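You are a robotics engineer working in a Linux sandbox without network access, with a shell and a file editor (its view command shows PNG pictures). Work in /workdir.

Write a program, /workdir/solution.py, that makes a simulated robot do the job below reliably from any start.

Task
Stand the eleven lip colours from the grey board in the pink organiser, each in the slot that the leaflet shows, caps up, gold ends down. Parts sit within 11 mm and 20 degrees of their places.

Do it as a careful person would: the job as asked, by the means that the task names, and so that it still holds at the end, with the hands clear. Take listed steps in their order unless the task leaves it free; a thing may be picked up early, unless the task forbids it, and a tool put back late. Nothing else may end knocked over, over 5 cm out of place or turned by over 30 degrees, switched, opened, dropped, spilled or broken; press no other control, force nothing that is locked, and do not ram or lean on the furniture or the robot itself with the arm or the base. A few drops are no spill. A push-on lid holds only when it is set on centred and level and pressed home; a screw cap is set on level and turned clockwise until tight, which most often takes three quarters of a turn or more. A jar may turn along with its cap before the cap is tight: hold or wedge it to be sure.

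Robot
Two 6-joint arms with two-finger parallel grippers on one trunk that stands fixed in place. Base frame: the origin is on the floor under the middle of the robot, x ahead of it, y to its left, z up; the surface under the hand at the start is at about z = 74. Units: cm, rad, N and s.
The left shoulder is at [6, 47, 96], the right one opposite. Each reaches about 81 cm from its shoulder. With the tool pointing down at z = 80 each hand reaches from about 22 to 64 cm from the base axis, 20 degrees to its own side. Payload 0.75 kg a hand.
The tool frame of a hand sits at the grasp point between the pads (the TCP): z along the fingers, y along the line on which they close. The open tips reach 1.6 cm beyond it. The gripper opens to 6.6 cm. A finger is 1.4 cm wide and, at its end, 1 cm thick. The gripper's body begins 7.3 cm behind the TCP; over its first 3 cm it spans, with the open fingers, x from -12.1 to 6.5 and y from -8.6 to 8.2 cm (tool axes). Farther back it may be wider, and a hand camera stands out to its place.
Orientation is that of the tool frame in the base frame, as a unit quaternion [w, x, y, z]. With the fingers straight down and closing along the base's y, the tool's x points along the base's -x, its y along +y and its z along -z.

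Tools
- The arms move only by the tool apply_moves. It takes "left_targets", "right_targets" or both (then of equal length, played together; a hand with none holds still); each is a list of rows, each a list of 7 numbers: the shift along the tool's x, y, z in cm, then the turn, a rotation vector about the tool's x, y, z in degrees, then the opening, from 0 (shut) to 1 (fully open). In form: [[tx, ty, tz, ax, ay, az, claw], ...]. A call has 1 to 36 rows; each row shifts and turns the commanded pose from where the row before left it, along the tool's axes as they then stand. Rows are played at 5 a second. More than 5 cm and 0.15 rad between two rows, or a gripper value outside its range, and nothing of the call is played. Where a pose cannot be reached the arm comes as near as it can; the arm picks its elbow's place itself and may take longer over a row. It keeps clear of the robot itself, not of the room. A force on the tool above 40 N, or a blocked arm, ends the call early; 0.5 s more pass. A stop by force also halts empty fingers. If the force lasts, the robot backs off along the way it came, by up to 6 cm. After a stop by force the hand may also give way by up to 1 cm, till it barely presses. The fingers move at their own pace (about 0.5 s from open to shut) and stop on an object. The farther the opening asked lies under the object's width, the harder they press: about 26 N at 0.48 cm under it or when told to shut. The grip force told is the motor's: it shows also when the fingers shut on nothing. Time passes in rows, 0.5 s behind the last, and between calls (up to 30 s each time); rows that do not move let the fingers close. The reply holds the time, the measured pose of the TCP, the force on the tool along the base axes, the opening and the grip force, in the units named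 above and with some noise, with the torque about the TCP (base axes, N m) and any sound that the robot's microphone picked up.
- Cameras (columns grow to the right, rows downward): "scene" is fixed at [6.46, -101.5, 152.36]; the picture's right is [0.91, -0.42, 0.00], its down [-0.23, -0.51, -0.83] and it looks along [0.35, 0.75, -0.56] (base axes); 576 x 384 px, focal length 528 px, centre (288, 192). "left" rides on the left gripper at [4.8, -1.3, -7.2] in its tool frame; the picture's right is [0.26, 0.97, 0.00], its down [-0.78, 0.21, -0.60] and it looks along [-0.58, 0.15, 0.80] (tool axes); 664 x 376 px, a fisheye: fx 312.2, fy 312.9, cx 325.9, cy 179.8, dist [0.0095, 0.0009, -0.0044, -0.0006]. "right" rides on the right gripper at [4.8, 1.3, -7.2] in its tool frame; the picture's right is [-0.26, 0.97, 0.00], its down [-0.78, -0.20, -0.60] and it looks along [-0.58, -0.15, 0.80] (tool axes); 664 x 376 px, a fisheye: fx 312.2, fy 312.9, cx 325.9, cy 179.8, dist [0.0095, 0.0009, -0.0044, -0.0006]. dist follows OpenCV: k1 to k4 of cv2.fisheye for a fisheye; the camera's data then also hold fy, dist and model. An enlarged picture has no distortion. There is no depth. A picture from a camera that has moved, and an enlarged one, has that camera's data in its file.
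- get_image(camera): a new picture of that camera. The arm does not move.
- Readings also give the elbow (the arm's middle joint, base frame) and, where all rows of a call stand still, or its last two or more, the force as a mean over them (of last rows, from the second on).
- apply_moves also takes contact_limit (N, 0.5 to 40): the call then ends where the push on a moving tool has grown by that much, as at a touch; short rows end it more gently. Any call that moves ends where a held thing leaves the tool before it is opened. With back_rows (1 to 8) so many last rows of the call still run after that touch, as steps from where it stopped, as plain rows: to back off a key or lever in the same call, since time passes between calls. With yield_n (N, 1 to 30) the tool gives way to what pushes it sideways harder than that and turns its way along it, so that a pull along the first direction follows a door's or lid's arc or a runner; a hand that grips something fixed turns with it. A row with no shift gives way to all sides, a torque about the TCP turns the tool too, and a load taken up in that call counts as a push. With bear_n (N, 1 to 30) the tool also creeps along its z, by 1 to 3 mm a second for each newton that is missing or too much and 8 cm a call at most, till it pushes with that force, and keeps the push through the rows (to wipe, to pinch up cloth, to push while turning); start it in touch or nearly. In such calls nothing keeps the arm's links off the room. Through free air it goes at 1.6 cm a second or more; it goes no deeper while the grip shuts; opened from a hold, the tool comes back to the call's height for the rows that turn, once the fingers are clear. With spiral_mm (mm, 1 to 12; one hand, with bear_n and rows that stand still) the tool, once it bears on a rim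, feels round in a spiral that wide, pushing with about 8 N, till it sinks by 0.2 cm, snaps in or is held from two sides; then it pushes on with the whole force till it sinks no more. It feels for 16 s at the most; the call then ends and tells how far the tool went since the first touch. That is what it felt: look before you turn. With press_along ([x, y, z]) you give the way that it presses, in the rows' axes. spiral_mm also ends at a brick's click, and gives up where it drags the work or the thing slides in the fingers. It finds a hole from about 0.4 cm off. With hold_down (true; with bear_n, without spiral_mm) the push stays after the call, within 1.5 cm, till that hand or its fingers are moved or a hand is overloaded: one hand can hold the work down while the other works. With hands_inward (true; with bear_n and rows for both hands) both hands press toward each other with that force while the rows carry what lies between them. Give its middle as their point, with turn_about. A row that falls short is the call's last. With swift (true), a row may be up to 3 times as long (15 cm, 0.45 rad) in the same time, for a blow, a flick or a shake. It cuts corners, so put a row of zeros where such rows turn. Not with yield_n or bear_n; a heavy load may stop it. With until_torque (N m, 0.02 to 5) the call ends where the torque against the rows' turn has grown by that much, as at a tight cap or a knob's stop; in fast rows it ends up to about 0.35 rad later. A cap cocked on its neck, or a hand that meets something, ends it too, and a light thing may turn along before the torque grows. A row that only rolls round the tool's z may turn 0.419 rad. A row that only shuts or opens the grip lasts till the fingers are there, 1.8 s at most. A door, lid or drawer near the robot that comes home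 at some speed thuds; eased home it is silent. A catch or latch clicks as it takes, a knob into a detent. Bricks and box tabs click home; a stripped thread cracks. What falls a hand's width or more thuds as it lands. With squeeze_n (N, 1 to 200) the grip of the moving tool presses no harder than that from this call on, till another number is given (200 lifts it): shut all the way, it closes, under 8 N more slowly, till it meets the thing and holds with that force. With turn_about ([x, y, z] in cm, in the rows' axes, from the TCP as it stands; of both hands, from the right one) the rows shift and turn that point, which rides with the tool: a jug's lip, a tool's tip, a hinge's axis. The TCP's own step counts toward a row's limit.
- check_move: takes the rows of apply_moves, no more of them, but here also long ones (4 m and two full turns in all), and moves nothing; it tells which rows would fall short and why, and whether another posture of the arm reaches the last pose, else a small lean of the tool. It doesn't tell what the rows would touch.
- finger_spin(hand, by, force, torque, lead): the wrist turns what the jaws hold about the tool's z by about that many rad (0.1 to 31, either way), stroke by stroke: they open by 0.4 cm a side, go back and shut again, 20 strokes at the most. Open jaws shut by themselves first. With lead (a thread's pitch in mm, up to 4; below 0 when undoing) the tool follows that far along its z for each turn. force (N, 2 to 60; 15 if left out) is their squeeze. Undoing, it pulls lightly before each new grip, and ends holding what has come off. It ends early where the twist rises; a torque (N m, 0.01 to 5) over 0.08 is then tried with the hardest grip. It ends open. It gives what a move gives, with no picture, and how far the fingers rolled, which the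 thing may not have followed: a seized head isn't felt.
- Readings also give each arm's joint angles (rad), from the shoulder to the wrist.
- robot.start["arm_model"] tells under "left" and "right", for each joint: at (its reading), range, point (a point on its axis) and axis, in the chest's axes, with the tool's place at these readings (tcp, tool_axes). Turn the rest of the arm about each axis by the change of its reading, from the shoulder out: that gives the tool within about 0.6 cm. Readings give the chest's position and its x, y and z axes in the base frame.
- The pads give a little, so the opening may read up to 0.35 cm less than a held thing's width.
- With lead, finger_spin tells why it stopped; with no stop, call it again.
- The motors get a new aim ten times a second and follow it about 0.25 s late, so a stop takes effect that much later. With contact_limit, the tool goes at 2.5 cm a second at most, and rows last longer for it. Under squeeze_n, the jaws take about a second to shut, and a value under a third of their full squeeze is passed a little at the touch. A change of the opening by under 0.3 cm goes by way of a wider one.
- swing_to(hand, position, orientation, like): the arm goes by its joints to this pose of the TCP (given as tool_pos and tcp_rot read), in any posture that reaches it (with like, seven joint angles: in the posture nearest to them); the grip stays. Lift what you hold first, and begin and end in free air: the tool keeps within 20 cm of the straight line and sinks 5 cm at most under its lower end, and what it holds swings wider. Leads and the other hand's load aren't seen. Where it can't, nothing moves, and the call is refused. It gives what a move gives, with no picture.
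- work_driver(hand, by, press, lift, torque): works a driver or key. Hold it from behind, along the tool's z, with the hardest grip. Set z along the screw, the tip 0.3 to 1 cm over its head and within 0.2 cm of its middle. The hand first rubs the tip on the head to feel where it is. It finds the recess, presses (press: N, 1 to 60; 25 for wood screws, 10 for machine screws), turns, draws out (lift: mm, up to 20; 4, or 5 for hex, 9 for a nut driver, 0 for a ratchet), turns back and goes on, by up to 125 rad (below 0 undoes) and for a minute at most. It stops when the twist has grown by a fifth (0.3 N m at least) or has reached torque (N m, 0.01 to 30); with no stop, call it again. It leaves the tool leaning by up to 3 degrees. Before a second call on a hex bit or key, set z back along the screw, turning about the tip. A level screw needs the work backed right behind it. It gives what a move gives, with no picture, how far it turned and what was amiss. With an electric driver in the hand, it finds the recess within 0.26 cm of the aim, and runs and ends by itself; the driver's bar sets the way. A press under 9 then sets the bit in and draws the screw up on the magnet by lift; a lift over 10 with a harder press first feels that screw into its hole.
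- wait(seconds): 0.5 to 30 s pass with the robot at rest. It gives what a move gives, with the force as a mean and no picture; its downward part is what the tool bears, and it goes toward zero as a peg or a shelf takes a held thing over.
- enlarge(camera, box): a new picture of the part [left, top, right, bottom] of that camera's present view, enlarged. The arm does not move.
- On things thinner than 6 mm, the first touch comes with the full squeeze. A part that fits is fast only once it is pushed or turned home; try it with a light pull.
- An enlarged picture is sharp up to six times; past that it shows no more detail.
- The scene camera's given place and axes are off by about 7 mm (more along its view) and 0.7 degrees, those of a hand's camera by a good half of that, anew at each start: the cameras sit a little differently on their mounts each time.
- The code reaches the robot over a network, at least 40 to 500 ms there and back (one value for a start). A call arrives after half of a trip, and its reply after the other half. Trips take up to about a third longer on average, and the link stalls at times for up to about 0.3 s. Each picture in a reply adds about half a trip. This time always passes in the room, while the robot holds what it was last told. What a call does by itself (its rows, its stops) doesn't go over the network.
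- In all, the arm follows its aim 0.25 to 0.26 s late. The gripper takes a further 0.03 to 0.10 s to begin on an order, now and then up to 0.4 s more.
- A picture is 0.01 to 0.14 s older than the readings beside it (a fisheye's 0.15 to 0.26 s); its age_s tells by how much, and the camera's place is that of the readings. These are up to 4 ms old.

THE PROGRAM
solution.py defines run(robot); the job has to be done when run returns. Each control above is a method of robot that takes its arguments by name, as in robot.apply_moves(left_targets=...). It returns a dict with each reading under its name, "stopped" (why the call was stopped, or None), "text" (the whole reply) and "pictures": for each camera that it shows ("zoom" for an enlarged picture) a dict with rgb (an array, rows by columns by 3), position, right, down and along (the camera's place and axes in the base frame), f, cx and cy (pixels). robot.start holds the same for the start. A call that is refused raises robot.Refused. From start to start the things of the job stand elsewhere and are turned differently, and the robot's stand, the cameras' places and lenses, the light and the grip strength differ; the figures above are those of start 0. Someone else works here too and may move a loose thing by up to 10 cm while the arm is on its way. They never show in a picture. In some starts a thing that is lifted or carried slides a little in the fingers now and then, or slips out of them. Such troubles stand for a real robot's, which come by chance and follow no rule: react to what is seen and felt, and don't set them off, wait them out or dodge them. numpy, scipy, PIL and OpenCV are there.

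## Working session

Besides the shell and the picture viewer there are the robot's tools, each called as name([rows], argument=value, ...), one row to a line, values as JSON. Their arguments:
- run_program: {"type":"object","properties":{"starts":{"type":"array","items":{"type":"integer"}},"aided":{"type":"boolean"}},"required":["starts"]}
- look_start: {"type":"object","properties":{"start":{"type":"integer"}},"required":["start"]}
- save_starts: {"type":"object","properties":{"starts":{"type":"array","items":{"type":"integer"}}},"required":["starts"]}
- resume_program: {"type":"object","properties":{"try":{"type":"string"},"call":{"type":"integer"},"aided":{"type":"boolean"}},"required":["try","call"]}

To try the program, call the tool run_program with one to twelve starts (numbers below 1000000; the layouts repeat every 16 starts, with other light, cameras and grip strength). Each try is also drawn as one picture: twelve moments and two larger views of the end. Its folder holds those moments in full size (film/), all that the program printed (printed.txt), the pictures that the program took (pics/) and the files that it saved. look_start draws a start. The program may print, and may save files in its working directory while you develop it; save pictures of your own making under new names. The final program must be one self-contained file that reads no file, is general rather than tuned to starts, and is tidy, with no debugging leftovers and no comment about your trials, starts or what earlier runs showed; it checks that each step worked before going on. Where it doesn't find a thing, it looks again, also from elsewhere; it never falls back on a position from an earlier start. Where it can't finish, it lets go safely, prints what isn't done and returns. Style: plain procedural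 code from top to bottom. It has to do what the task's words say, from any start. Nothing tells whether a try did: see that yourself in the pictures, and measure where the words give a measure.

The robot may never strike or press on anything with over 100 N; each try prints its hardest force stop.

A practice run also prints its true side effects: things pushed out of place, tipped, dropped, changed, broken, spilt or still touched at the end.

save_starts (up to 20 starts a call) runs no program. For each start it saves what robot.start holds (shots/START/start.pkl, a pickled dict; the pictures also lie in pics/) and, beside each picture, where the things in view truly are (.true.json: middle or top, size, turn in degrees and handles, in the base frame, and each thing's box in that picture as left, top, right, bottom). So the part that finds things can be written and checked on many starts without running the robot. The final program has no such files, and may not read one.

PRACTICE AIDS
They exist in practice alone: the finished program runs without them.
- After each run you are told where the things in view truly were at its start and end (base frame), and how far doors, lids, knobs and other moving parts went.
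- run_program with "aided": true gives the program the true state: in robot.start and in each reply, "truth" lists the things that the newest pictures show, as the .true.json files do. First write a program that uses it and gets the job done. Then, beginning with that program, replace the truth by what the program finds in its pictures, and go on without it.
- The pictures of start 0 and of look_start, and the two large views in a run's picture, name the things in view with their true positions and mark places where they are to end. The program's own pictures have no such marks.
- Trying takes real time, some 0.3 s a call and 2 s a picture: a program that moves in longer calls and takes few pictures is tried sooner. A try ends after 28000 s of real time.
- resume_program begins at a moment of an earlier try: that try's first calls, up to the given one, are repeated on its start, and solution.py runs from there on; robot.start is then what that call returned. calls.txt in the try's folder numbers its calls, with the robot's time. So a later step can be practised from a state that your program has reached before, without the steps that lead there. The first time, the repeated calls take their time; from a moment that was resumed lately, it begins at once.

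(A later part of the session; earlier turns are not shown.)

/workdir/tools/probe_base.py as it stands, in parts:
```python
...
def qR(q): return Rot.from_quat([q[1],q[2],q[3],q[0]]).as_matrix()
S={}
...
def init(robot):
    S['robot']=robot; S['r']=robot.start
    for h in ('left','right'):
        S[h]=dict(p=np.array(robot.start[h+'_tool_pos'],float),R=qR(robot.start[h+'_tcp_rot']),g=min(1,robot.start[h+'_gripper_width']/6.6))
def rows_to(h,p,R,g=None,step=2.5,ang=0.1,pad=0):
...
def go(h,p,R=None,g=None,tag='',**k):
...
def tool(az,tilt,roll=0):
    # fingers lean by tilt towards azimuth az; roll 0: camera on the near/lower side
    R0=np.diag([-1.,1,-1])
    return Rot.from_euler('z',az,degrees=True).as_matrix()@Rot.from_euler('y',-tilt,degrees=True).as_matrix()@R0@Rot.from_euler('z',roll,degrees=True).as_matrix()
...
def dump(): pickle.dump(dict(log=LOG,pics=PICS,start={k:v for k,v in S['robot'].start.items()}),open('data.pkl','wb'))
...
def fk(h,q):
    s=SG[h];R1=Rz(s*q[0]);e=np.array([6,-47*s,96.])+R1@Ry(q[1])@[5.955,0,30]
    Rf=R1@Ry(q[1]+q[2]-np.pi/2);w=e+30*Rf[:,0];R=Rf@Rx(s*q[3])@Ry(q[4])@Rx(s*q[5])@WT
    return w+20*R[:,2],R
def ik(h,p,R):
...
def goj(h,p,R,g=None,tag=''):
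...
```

View /tmp/b.png

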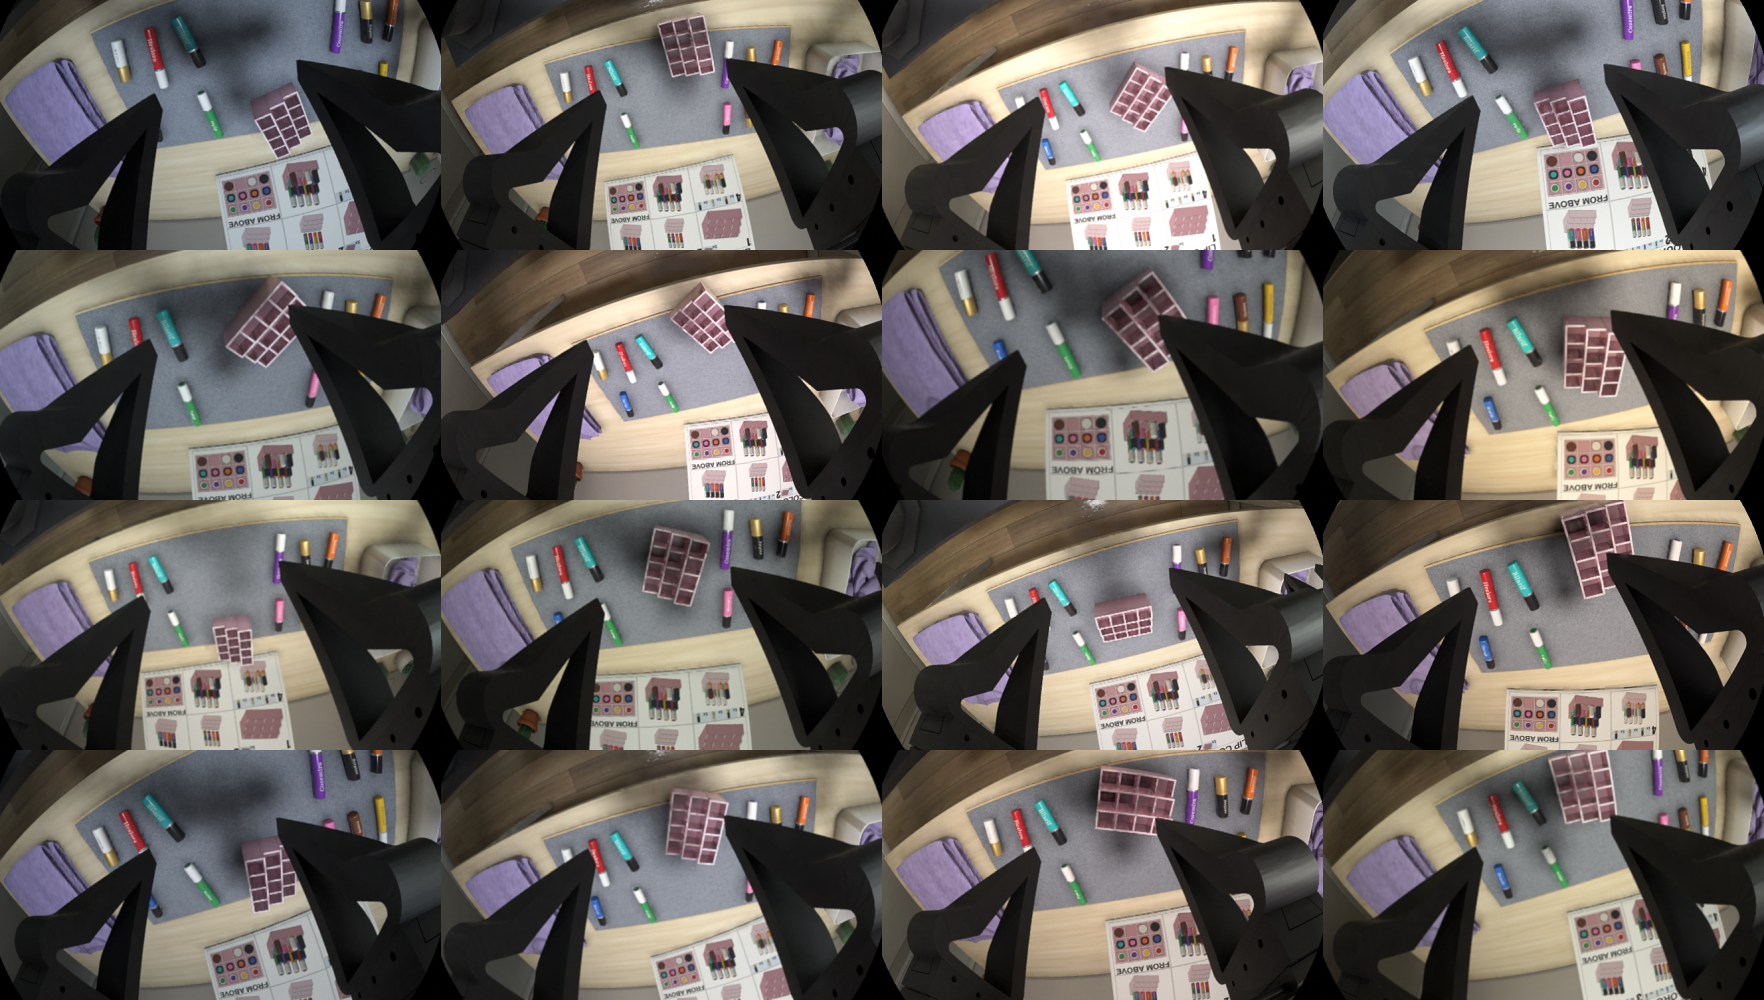

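```bash
cd /workdir; python3 - <<'EOF'
import sys;sys.path.insert(0,'tools')
from probe_base import *
F=pickle.load(open('/tmp/fits9.pkl','rb'))
for h in('right','left'):
    A=[];b=[];RC=[]
    for f in F:
        if f['h']!=h: continue
        R=qR(f['r'][h+'_tcp_rot']);A.append(np.c_[R,np.eye(3)]);b.append(f['pic']['position']-f['r'][h+'_tool_pos'])
        RC.append(R.T@np.c_[f['pic']['right'],f['pic']['down'],f['pic']['along']])
    A=np.vstack(A);b=np.concatenate(b);x=np.linalg.lstsq(A,b,rcond=None)[0];print(x.round(3),(A@x-b).std());print(np.mean(RC,0).T.round(4),np.std(RC,0).max())
EOF
mkdir -p src; cat > src/a_kin.py <<'EOF'
"""Stand eleven lip colours in the stepped organiser, as its leaflet shows."""
import cv2
import numpy as np
from scipy.optimize import least_squares
from scipy.spatial.transform import Rotation

# ---------------------------------------------------------------- geometry and kinematics
HANDS = ("right", "left")
SIDE = {"right": 1, "left": -1}
UP = np.array([0.0, 0.0, 1.0])
JOINT_LOW = np.array([-3.054, -1.815, 0.035, -3.054, -1.833, -3.054])
JOINT_HIGH = np.array([3.054, 1.222, 3.107, 3.054, 2.199, 3.054])
UPPER_ARM = np.array([5.955, 0.0, 30.0])
FOREARM, HAND_LENGTH = 30.0, 20.0
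WRIST_TO_TOOL = np.array([[0.0, 0.0, 1.0], [0.0, 1.0, 0.0], [-1.0, 0.0, 0.0]])
FULL_OPENING = 6.6


def unit(v):
    v = np.asarray(v, float)
    return v / (np.linalg.norm(v, axis=-1, keepdims=True) + 1e-12)


def rot_x(a):
    c, s = np.cos(a), np.sin(a)
    return np.array([[1, 0, 0], [0, c, -s], [0, s, c]])


def rot_y(a):
    c, s = np.cos(a), np.sin(a)
    return np.array([[c, 0, s], [0, 1, 0], [-s, 0, c]])


def rot_z(a):
    c, s = np.cos(a), np.sin(a)
    return np.array([[c, -s, 0], [s, c, 0], [0, 0, 1]])


def rot_vec(v):
    return cv2.Rodrigues(np.asarray(v, float))[0]


def vec_of(R):
    return Rotation.from_matrix(R).as_rotvec()


def heading(angle):
    return np.array([np.cos(angle), np.sin(angle), 0.0])


def wrap(angle, period=2 * np.pi):
    return (angle + period / 2) % period - period / 2


def shoulder(hand):
    return np.array([6.0, -47.0 * SIDE[hand], 96.0])


def forward(hand, q):
    """Place and axes of the tool at the six joint angles q."""
    s = SIDE[hand]
    waist = rot_z(s * q[0])
    forearm = waist @ rot_y(q[1] + q[2] - np.pi / 2)
    wrist = shoulder(hand) + waist @ rot_y(q[1]) @ UPPER_ARM + FOREARM * forearm[:, 0]
    R = forearm @ rot_x(s * q[3]) @ rot_y(q[4]) @ rot_x(s * q[5]) @ WRIST_TO_TOOL
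    return wrist + HAND_LENGTH * R[:, 2], R


def inverse(hand, p, R):
    """Joint angles (elbow up, wrist not flipped) for a tool pose, or None beyond the arm's length."""
    s = SIDE[hand]
    w = p - HAND_LENGTH * R[:, 2] - shoulder(hand)
    d, a, b = np.linalg.norm(w), np.linalg.norm(UPPER_ARM), FOREARM
    if not 10 < d < a + b:
        return None
    turn, rise = np.arctan2(w[1], w[0]), np.arcsin(w[2] / d)
    lift = np.pi / 2 - rise - np.arccos((a * a + d * d - b * b) / (2 * a * d)) - np.arctan2(UPPER_ARM[0], UPPER_ARM[2])
    pitch = np.arccos((b * b + d * d - a * a) / (2 * b * d)) - rise
    M = (rot_z(turn) @ rot_y(pitch)).T @ R @ WRIST_TO_TOOL.T
    return np.array([s * turn, lift, pitch - lift + np.pi / 2, s * np.arctan2(M[1, 0], -M[2, 0]),
                     np.arccos(np.clip(M[0, 0], -1, 1)), s * np.arctan2(M[0, 1], M[0, 2])])
EOF
cat tools/probe_base.py > solution.py; cat >> solution.py <<'EOF'
OUT=[]
def meas(h,r): return ik(h,np.array(r[h+'_tool_pos']),qR(r[h+'_tcp_rot']))
def cmdq(h,qc,pad=0,n=1):
    q0=ik(h,S[h]['p'],S[h]['R']);rows=[]
    for t in np.linspace(0,1,n+1)[1:]: rows+=rows_to(h,*fk(h,q0+(qc-q0)*t))
    r=S['robot'].apply_moves(**{h+'_targets':rows+[[0,0,0,0,0,0,S[h]['g']]]*pad}); S['r']=r
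    return meas(h,r)
def run(robot):
    init(robot)
    h='right'
    goj('left',[20,35,106],tool(-20,0))
    for P,R in(([48.,-5,92],tool(70,55,180)),([40.,-15,90],tool(5,55,180))):
        goj(h,np.array(P)+[0,0,8],R); go(h,P,R,pad=2)
        q0=ik(h,S[h]['p'],S[h]['R'])
        for j in range(6):
            qc=q0.copy();a=[.003,.006,.004,.004,.004,.004][j]*1.5
            for d in [1]*4+[-1]*8+[1]*5+[-1]:
                qc=qc.copy();qc[j]+=a*d
                q=cmdq(h,qc); OUT.append(('step',j,qc,q,S['r']['time']))
        r=robot.wait(seconds=3);OUT.append(('wait',0,qc,meas(h,r),r['time']))
    pickle.dump(OUT,open('out.pkl','wb'))
EOF
```

```text
[ 4.834  1.28  -7.249 -0.044 -0.075 -0.052] 0.015542917728174356
[[-2.556e-01  9.668e-01 -6.000e-04]
 [-7.755e-01 -2.054e-01 -5.970e-01]
 [-5.773e-01 -1.521e-01  8.022e-01]] 0.0011409806731899476
[ 4.829e+00 -1.284e+00 -7.225e+00  1.010e-01  8.300e-02  6.000e-03] 0.022515064956879223
[[ 2.555e-01  9.668e-01  4.000e-04]
 [-7.757e-01  2.052e-01 -5.968e-01]
 [-5.771e-01  1.522e-01  8.024e-01]] 0.0017045783331684256
```

run_program(starts=[9])

```text
start 9: the program ran to its end; ended at 244 s after 227 calls; force stops 0; side effects: none; picture: runs/006_start9/film.png
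truly, at the start (base frame, cm): pink stepped organiser middle [39.6, -12.3, 77.7], turned -24.0 degrees; red lip gloss middle [36.6, -32.3, 75.7], turned -99.0 degrees; yellow lip gloss middle [51.7, 8.8, 75.7], turned -86.0 degrees; purple lip gloss middle [37.5, -2.2, 75.7], turned 79.0 degrees; green lip gloss middle [50.1, -27.2, 75.7], turned 92.0 degrees; blue lip tint middle [48.9, -38.8, 75.7], turned -103.0 degrees; orange lip tint middle [37.7, 9.7, 75.7], turned -103.0 degrees; pink lip tint middle [51.5, -3.0, 75.7], turned -95.0 degrees; teal lip tint middle [35.7, -26.3, 75.7], turned -82.0 degrees; black lipstick middle [38.0, 3.6, 75.8], turned -88.0 degrees; white lipstick middle [34.7, -38.6, 75.8], turned 75.0 degrees; brown lipstick middle [51.2, 2.8, 75.8], turned 98.0 degrees; grey felt board middle [43.5, -14.7, 74.4], turned -93.0 degrees; white washing basket middle [52.5, 34.0, 78.5], turned 180.0 degrees; lilac t-shirt middle [54.8, 34.8, 78.8]
truly, at the end (base frame, cm): pink stepped organiser middle [39.6, -12.3, 77.7], turned -24.0 degrees; red lip gloss middle [36.6, -32.3, 75.7], turned -99.0 degrees; yellow lip gloss middle [51.7, 8.8, 75.7], turned -86.0 degrees; purple lip gloss middle [37.5, -2.2, 75.7], turned 79.0 degrees; green lip gloss middle [50.1, -27.2, 75.7], turned 92.0 degrees; blue lip tint middle [48.9, -38.8, 75.7], turned -103.0 degrees; orange lip tint middle [37.7, 9.7, 75.7], turned -103.0 degrees; pink lip tint middle [51.5, -3.0, 75.7], turned -95.0 degrees; teal lip tint middle [35.7, -26.3, 75.7], turned -82.0 degrees; black lipstick middle [38.0, 3.6, 75.8], turned -88.0 degrees; white lipstick middle [34.7, -38.6, 75.8], turned 75.0 degrees; brown lipstick middle [51.2, 2.8, 75.8], turned 98.0 degrees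; grey felt board middle [43.5, -14.7, 74.4], turned -93.0 degrees; organiser leaflet middle [77.4, -21.0, 87.3], turned -97.0 degrees; white washing basket middle [52.5, 34.0, 78.5], turned 180.0 degrees; lilac t-shirt middle [54.8, 34.8, 78.8]
 left t 4.9 cmd [ 20.  35. 106.] err [ 0.22 -0.03 -0.04] [-0.5 -0.3  0.1] q [0.698, -0.583, 0.0, 2.1, 0.003, 1.616, 0.351] F [3.1, -1.3, 1.8] w 6.6 
 right t 11.3 cmd [ 48.  -5. 100.] err [-0.1   0.03  0.88] [ 0.6 -0.6  0.6] q [0.63, 0.375, 0.0, 1.522, 0.979, 0.595, 1.88] F [0.5, -0.6, 1.6] w 6.6 
 right t 13.3 cmd [48. -5. 92.] err [-0.01  0.02  0.89] [ 0.7 -0.5  0.2] q [0.628, 0.489, 0.0, 1.628, 1.316, 0.501, 1.492] F [0.7, -0.6, 1.6] w 6.6 
 right t 136.3 cmd [ 40. -15.  98.] err [ 0.13  0.12 -0.83] [-0.2  0.4 -0.3] q [1.044, 0.148, 0.0, 1.988, -1.225, 0.792, -1.353] F [2.3, 3.8, -0.9] w 6.6 
 right t 138.2 cmd [ 40. -15.  90.] err [0.2  0.21 0.61] [ 1.  -0.7 -0.4] q [1.047, 0.288, 0.0, 2.068, -1.485, 0.747, -0.998] F [0.0, 1.2, 1.8] w 6.6
```

```bash
cd /workdir; python3 - <<'EOF'
import pickle,numpy as np
np.set_printoptions(linewidth=200,suppress=True)
O=pickle.load(open('runs/006_start9/out.pkl','rb'))
for k in range(2):
    B=O[k*109:(k+1)*109]
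    for j in range(6):
        b=B[j*18:(j+1)*18];c0=B[0][2][j]-( .0045 if j==0 else 0)
        if j in(0,1): print(j,'cmd',np.round([(x[2][j]-c0)*1e3 for x in b]).astype(int))
        print(j,'  q',np.round([(x[3][j]-c0)*1e3 for x in b]).astype(int))
    print('wait',np.round((B[-1][3]-B[-2][3])*1e3,1),np.diff([x[4] for x in B[:5]]))
EOF
```

```text
0 cmd [  4   9  13  18  13   9   4   0  -4  -9 -13 -18 -13  -9  -4   0   4   0]
0   q [  3   8  10  16  16   9   7   2  -4  -7 -11 -15 -15 -10  -7  -2  -1  -1]
1 cmd [  9  18  27  36  27  18   9   0  -9 -18 -27 -36 -27 -18  -9   0   9   0]
1   q [-2  7 17 27 27 27 27 27 22 17  6  1 -2 -3 -1 -2 -2 -1]
2   q [  2   4  13  21  21  17  12   3  -1  -2  -8 -15 -16 -17 -11  -6  -1   2]
3   q [ 14  24  26  23  27  21   8  10   5   7 -14 -11 -20   2   2   3  10  12]
4   q [  0  12  17  24  16  17  13  10   6   0  -8 -18 -17 -12 -10  -8   1   2]
5   q [ -2  11  10   9   8   7  13  -5  -4 -12 -10 -38 -20 -20 -20  -2   6   6]
wait [-1.2  0.5  0.1  2.9  2.3 -2.8] [0.9 1.  0.9 0.9]
0 cmd [  4   9  13  18  13   9   4   0  -4  -9 -13 -18 -13  -9  -4   0   4   0]
0   q [  2   9  10  17  13  10   4   2  -2  -8 -11 -18 -16 -10  -5  -5   2   2]
1 cmd [  9  18  27  36  27  18   9   0  -9 -18 -27 -36 -27 -18  -9   0   9   0]
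1   q [ -2   3  13  22  23  23  23  22  12   6  -4 -18 -18 -18 -19 -18  -8  -8]
2   q [  6  11  18  19  22  20  17   9   5   1  -8 -13 -13 -13  -6  -3   4   4]
3   q [ -6   5   5  19  10  10  12   4   5  -1  -6 -20 -18 -16 -16  -9  -8   0]
4   q [  2   7  12  17  18  14  10   7   2  -2 -17 -17 -18 -19 -13  -4   0   3]
5   q [  9  18  18  18  19  24  15  15   7   8  -4 -10 -13 -13  -3  -3  -1  15]
wait [ 0.2 -0.1  0.2  0.1  0.2  0.1] [0.9 0.9 1.  1. ]
```

```bash
cd /workdir; python3 - <<'EOF'
import pickle,numpy as np
np.set_printoptions(linewidth=250,suppress=True)
O=pickle.load(open('runs/006_start9/out.pkl','rb'))
for k in range(2):
    B=O[k*109:(k+1)*109]
    for j in range(6):
        print(j,' '.join(str(int(round((x[3][j]-x[2][j])*1e3)))+('|' if i%18==17 else '') for i,x in enumerate(B)))
EOF
```

```text
0 -2 -1 -3 -2 2 0 2 2 0 2 2 3 -1 -1 -3 -2 -6 -1| -1 -2 -1 -1 0 -1 -1 -1 -2 0 -2 -2 -3 -2 -3 -3 -3 -2| -3 -2 -3 -2 -3 -2 -3 -2 -2 -2 -2 -3 -2 -2 0 -1 -1 -1| -1 -1 -1 0 -2 -1 -1 0 -1 -1 -1 -1 -1 -1 -1 -2 -1 -1| -1 -1 -2 -1 -1 -1 -2 -2 -2 -2 -2 -1 -2 -1 -1 -2 -1 -1| -1 -1 -2 -1 -2 -1 -1 -2 -1 0 -1 0 0 0 0 0 0 0| -1
1 -14 -15 -12 -11 -11 -10 -10 -9 -9 -8 -8 -8 -8 -8 -8 -7 -7 -6| -11 -11 -10 -9 0 9 18 27 31 35 33 37 25 15 8 -2 -11 -1| -1 -1 0 -1 0 0 1 0 0 0 0 1 1 1 1 1 2 1| 1 2 2 2 3 1 1 1 2 2 2 2 2 3 2 3 3 2| 3 2 3 3 3 3 3 3 4 4 4 3 4 3 3 4 4 4| 4 4 4 4 4 4 4 5 5 4 5 5 4 4 5 4 4 5| 5
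2 2 4 2 2 3 3 4 3 4 2 3 1 3 2 3 1 4 1| 2 2 1 2 3 2 2 0 0 0 2 -2 0 1 0 2 4 3| -4 -8 -5 -3 3 5 6 3 5 10 10 9 2 -5 -5 -6 -7 2| 2 0 1 1 1 3 2 3 1 2 3 2 1 3 3 0 2 3| 4 3 1 1 0 -1 -1 0 -3 -2 -2 -3 -3 0 0 -1 -1 -1| -1 -1 -2 -1 -1 0 -1 -1 -2 -1 -2 0 2 1 1 1 -1 -1| -1
3 12 16 16 15 13 14 17 9 5 12 4 8 10 0 12 12 9 11| 6 2 2 3 3 3 -1 0 8 5 1 1 5 7 14 25 9 -2| 4 4 15 19 3 -1 1 3 -3 11 -3 7 -2 12 13 13 14 10| 8 12 8 -1 9 9 2 10 11 19 4 13 -2 14 8 3 4 12| 9 1 -6 0 -5 -12 -2 -1 2 -10 -1 -1 -1 2 6 8 3 4| 4 -1 11 9 10 8 2 7 1 3 -1 16 4 3 13 7 -3 -3| 0
4 3 -2 2 2 1 4 0 1 3 4 0 3 0 -2 -2 0 4 5| 2 2 3 3 0 2 2 3 6 2 5 6 7 4 5 3 4 3| 4 3 6 4 4 4 5 3 4 4 4 6 4 4 0 2 2 2| 1 1 0 0 3 0 1 -2 1 1 0 0 0 0 -1 3 1 0| -6 0 -1 0 -2 5 7 10 12 12 10 6 1 0 -4 -8 -5 2| 2 1 4 3 3 2 1 4 2 -1 1 0 2 3 1 2 2 2| 5
5 -10 -11 -10 -9 -10 -12 -15 -6 -3 -11 1 -6 -9 4 -11 -10 -7 -15| -5 -3 -6 -7 4 0 1 3 -9 -4 -2 -1 -6 -9 -16 -28 -11 1| -6 -3 -17 -20 -2 3 -2 -2 5 -12 4 -8 2 -13 -9 -9 -11 -6| -11 -9 -10 5 0 -2 0 -4 -7 -9 -3 -9 -2 -11 -12 -4 -10 -9| -6 -2 4 1 10 13 3 0 -2 8 -3 1 2 -2 -3 -4 1 -2| -8 -1 -8 -15 -10 -5 7 -5 2 0 8 -14 -2 -8 -14 -2 0 6| 3
0 -2 0 -3 -1 0 1 0 2 2 1 3 0 -2 -1 -1 -5 -2 2| 0 -1 -2 -3 -2 0 0 -1 0 0 0 0 -1 1 0 0 1 1| 2 1 1 0 -1 0 -1 -1 -1 1 0 0 0 -1 -1 -1 0 0| 0 -1 -1 -1 -2 -1 -1 -1 0 0 -1 -1 -2 -2 -2 -2 -2 -1| -1 -2 -2 -2 -2 -2 -3 -2 -3 -3 -1 -1 -1 -1 -2 -2 -2 -1| -1 -2 -2 -3 -3 -3 -3 -3 -2 -2 -1 -2 -2 -2 -2 -2 -1 -2| -2
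1 -6 -6 -6 -5 -6 -6 -5 -6 -5 -6 -5 -6 -5 -5 -5 -5 -4 -4| -11 -15 -14 -14 -4 5 14 22 21 24 23 18 9 0 -10 -18 -17 -8| -8 -8 -8 -7 -8 -6 -8 -6 -7 -6 -6 -6 -6 -6 -6 -6 -5 -5| -5 -5 -5 -6 -7 -6 -6 -6 -4 -5 -6 -5 -5 -5 -5 -5 -5 -4| -4 -5 -4 -5 -5 -4 -5 -5 -4 -5 -4 -4 -4 -5 -5 -6 -4 -3| -4 -4 -4 -4 -4 -3 -3 -3 -3 -3 -3 -4 -4 -4 -4 -4 -4 -4| -4
2 -5 -6 -6 -6 -4 -2 0 -1 -1 -1 0 0 1 0 0 1 -1 -1| 0 -1 -1 0 0 0 1 1 0 0 0 2 2 1 2 5 5 6| 0 -1 0 -5 4 8 11 9 11 13 10 11 5 -1 0 -3 -2 4| 4 4 4 5 6 5 5 6 2 4 4 4 2 3 4 4 6 3| 3 4 3 3 5 4 5 4 3 5 5 5 5 6 5 6 3 4| 4 2 3 3 4 4 4 5 5 6 5 6 5 5 6 5 4 6| 6
3 -6 -1 4 0 -3 -8 -6 -7 0 -1 -4 -4 -4 -4 -3 -1 4 6| -1 -2 3 -2 8 3 -6 -3 -3 1 1 -8 -8 -7 -2 -5 -6 2| -6 -1 -10 1 -1 7 6 1 0 2 1 6 -3 -4 -11 1 -6 5| -12 -7 -13 -5 -8 -2 6 4 11 11 12 4 0 -4 -10 -9 -14 0| 0 -4 -2 8 -2 0 0 3 -4 -11 -10 -11 -6 -3 0 -7 -2 -5| -5 -1 -1 1 2 -8 -8 -9 -10 -10 -8 -10 -3 -3 -1 1 6 -9| -8
4 7 7 3 5 0 -1 -1 -2 0 -2 1 1 2 2 3 1 2 4| 2 2 1 -1 1 5 3 3 4 5 3 1 0 4 1 1 2 2| 3 1 3 4 0 4 1 1 1 5 3 4 3 2 1 3 4 6| 3 3 3 2 0 0 1 1 3 4 1 1 1 0 1 0 0 2| -4 -5 -6 -7 0 2 4 7 8 10 1 7 0 -7 -7 -4 -6 3| 2 1 1 0 1 0 -1 -1 -1 -1 1 -2 0 0 -1 -1 1 -1| -1
5 10 8 4 5 5 7 12 6 4 4 3 10 11 9 9 3 2 1| 6 7 0 6 -3 2 9 4 8 4 6 11 13 13 9 15 13 1| 16 9 10 3 1 -2 -1 3 4 3 -1 -3 9 7 16 6 13 1| 7 8 8 6 13 12 -1 1 -4 -2 -2 0 -3 2 5 5 11 7| 7 7 5 -5 5 2 1 -2 10 17 18 19 13 3 2 8 3 9| 3 6 0 -6 1 12 9 15 13 20 14 14 5 -1 3 -3 -7 15| 15
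```

```bash
cd /workdir; cat tools/probe_base.py > solution.py; cat >> solution.py <<'EOF'
OUT=[]
def rec(tag,h,r): OUT.append((tag,ik(h,S[h]['p'],S[h]['R']),np.delete(r[h+'_joint angles'],2),np.array(r[h+'_tool_pos']),np.array(r[h+'_tcp_rot']),r['time']))
def cmdq(tag,h,qc,pad=0,n=1):
    q0=ik(h,S[h]['p'],S[h]['R']);rows=[]
    for t in np.linspace(0,1,n+1)[1:]: rows+=rows_to(h,*fk(h,q0+(qc-q0)*t))
    r=S['robot'].apply_moves(**{h+'_targets':rows+[[0,0,0,0,0,0,S[h]['g']]]*pad}); rec(tag,h,r)
def run(robot):
    init(robot)
    h='right'
    goj('left',[20,35,106],tool(-20,0))
    P,R=[48.,-5,92],tool(70,55,180)
    goj(h,np.array(P)+[0,0,8],R); go(h,P,R,pad=2)
    qc=ik(h,S[h]['p'],S[h]['R'])
    for i in range(6): rec('wait',h,robot.wait(seconds=0.5))
    for i in range(6): rec('zero',h,robot.apply_moves(right_targets=[[0,0,0,0,0,0,1]]))
    for i in range(6):
        qc=qc+[.003,0,0,0,0,0]; cmdq('q1',h,qc); rec('wait',h,robot.wait(seconds=0.5))
    for i in range(6):
        qc=qc+[0,.006,0,0,0,0]; cmdq('q2pad',h,qc,pad=3,n=3)
    pickle.dump(OUT,open('out.pkl','wb'))
EOF
```

```text
(no output)
```

run_program(starts=[9])

```text
start 9: the program ran to its end; ended at 51 s after 35 calls; force stops 0; side effects: none; picture: runs/007_start9/film.png
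truly, at the start (base frame, cm): pink stepped organiser middle [39.6, -12.3, 77.7], turned -24.0 degrees; red lip gloss middle [36.6, -32.3, 75.7], turned -99.0 degrees; yellow lip gloss middle [51.7, 8.8, 75.7], turned -86.0 degrees; purple lip gloss middle [37.5, -2.2, 75.7], turned 79.0 degrees; green lip gloss middle [50.1, -27.2, 75.7], turned 92.0 degrees; blue lip tint middle [48.9, -38.8, 75.7], turned -103.0 degrees; orange lip tint middle [37.7, 9.7, 75.7], turned -103.0 degrees; pink lip tint middle [51.5, -3.0, 75.7], turned -95.0 degrees; teal lip tint middle [35.7, -26.3, 75.7], turned -82.0 degrees; black lipstick middle [38.0, 3.6, 75.8], turned -88.0 degrees; white lipstick middle [34.7, -38.6, 75.8], turned 75.0 degrees; brown lipstick middle [51.2, 2.8, 75.8], turned 98.0 degrees; grey felt board middle [43.5, -14.7, 74.4], turned -93.0 degrees; white washing basket middle [52.5, 34.0, 78.5], turned 180.0 degrees; lilac t-shirt middle [54.8, 34.8, 78.8]
truly, at the end (base frame, cm): pink stepped organiser middle [39.6, -12.3, 77.7], turned -24.0 degrees; red lip gloss middle [36.6, -32.3, 75.7], turned -99.0 degrees; yellow lip gloss middle [51.7, 8.8, 75.7], turned -86.0 degrees; purple lip gloss middle [37.5, -2.2, 75.7], turned 79.0 degrees; green lip gloss middle [50.1, -27.2, 75.7], turned 92.0 degrees; blue lip tint middle [48.9, -38.8, 75.7], turned -103.0 degrees; orange lip tint middle [37.7, 9.7, 75.7], turned -103.0 degrees; pink lip tint middle [51.5, -3.0, 75.7], turned -95.0 degrees; teal lip tint middle [35.7, -26.3, 75.7], turned -82.0 degrees; black lipstick middle [38.0, 3.6, 75.8], turned -88.0 degrees; white lipstick middle [34.7, -38.6, 75.8], turned 75.0 degrees; brown lipstick middle [51.2, 2.8, 75.8], turned 98.0 degrees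; grey felt board middle [43.5, -14.7, 74.4], turned -93.0 degrees; organiser leaflet middle [77.4, -21.0, 87.3], turned -97.0 degrees; white washing basket middle [52.5, 34.0, 78.5], turned 180.0 degrees; lilac t-shirt middle [54.8, 34.8, 78.8]
 left t 4.9 cmd [ 20.  35. 106.] err [ 0.22 -0.03 -0.04] [-0.5 -0.3  0.1] q [0.698, -0.583, 0.0, 2.1, 0.003, 1.616, 0.351] F [3.1, -1.3, 1.8] w 6.6 
 right t 11.4 cmd [ 48.  -5. 100.] err [-0.15  0.02  0.87] [ 0.4 -0.6  0.4] q [0.632, 0.374, 0.0, 1.524, 0.969, 0.592, 1.888] F [0.5, -0.6, 1.5] w 6.6 
 right t 13.3 cmd [48. -5. 92.] err [-0.02  0.04  0.93] [ 0.7 -0.5  0.1] q [0.632, 0.487, 0.0, 1.628, 1.306, 0.496, 1.504] F [0.8, -0.4, 1.6] w 6.6
```

```bash
cd /workdir; python3 - <<'EOF'
import pickle,numpy as np,glob
np.set_printoptions(linewidth=250,suppress=True)
O=pickle.load(open(sorted(glob.glob('runs/*/out.pkl'))[-1],'rb'))
for t,qc,q,p,quat,tm in O: print(t,tm,np.round((q-qc)*1e3).astype(int),p,quat)
EOF
```

```text
wait 14.5 [  1 -16   2   1   4   1] [47.97 -4.96 92.85] [-0.266  0.724  0.508  0.384]
wait 15.7 [  1 -14   2   1   4   1] [47.96 -4.98 92.8 ] [-0.266  0.724  0.508  0.383]
wait 17.0 [  1 -14   2   2   2   1] [47.94 -4.99 92.79] [-0.266  0.725  0.507  0.383]
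wait 18.2 [  1 -14   4   2   2   1] [47.93 -5.   92.75] [-0.267  0.725  0.508  0.382]
wait 19.4 [  1 -14   4   2   2   1] [47.92 -5.02 92.7 ] [-0.266  0.725  0.508  0.382]
wait 20.6 [  1 -14   4   2   2   1] [47.92 -5.03 92.66] [-0.267  0.725  0.508  0.382]
zero 21.6 [  1 -13   4   2   2   1] [47.9  -5.02 92.65] [-0.266  0.725  0.508  0.381]
zero 22.5 [  1 -13   6   2   2   1] [47.9  -5.03 92.62] [-0.266  0.726  0.508  0.381]
zero 23.4 [  1 -13   6   2   2   1] [47.89 -5.03 92.6 ] [-0.266  0.726  0.508  0.381]
zero 24.4 [  1 -13   6   2   2   1] [47.91 -5.05 92.55] [-0.266  0.726  0.508  0.381]
zero 25.3 [  1 -13   6   2   2   1] [47.91 -5.05 92.53] [-0.266  0.726  0.508  0.38 ]
zero 26.2 [  1 -13   6   2   0   1] [47.9  -5.05 92.51] [-0.266  0.726  0.508  0.38 ]
q1 27.2 [  1 -13   6   2   0   1] [47.8  -4.92 92.5 ] [-0.266  0.725  0.508  0.38 ]
wait 28.4 [  1 -11   6   2  -2   1] [47.79 -4.92 92.48] [-0.266  0.725  0.508  0.38 ]
q1 29.3 [  2 -11   6   2  -3   1] [47.68 -4.81 92.47] [-0.265  0.725  0.509  0.38 ]
wait 30.6 [  2 -11   6   2  -5   1] [47.68 -4.81 92.45] [-0.265  0.725  0.509  0.38 ]
q1 31.5 [ -1 -11   6   6   2  -2] [47.57 -4.73 92.49] [-0.269  0.723  0.51   0.379]
wait 32.7 [ -1 -11   6   6   4  -2] [47.58 -4.72 92.49] [-0.269  0.723  0.51   0.379]
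q1 33.6 [ -4 -11   4  11   4  -6] [47.56 -4.65 92.48] [-0.269  0.724  0.509  0.38 ]
wait 34.8 [-2 -9  4 11  4 -6] [47.53 -4.62 92.47] [-0.269  0.723  0.51   0.38 ]
q1 35.8 [-2 -9  4 11  4 -6] [47.38 -4.48 92.47] [-0.27   0.723  0.511  0.379]
wait 37.0 [ 0 -9  4 -1  4  5] [47.29 -4.42 92.37] [-0.269  0.722  0.513  0.377]
q1 38.0 [-1 -9  4  4  2 -2] [47.25 -4.37 92.42] [-0.269  0.721  0.514  0.378]
wait 39.2 [-1 -9  4  4  2 -2] [47.25 -4.36 92.41] [-0.269  0.721  0.514  0.378]
q2pad 41.1 [  0 -10   2  11   2 -11] [47.21 -4.27 92.2 ] [-0.27   0.721  0.515  0.377]
q2pad 43.0 [  0  -9   2  14   2 -14] [47.2  -4.26 91.85] [-0.27   0.722  0.514  0.375]
q2pad 45.0 [  0 -10   2   7   4  -7] [47.16 -4.3  91.47] [-0.27   0.724  0.515  0.372]
q2pad 46.9 [-1 -9  0  7  5 -7] [47.13 -4.31 91.12] [-0.269  0.725  0.515  0.369]
q2pad 48.9 [ -1  -9   0   9   5 -11] [47.16 -4.36 90.82] [-0.271  0.725  0.516  0.367]
q2pad 50.8 [ -3  -8   0  13   7 -14] [47.17 -4.35 90.47] [-0.271  0.727  0.515  0.365]
```

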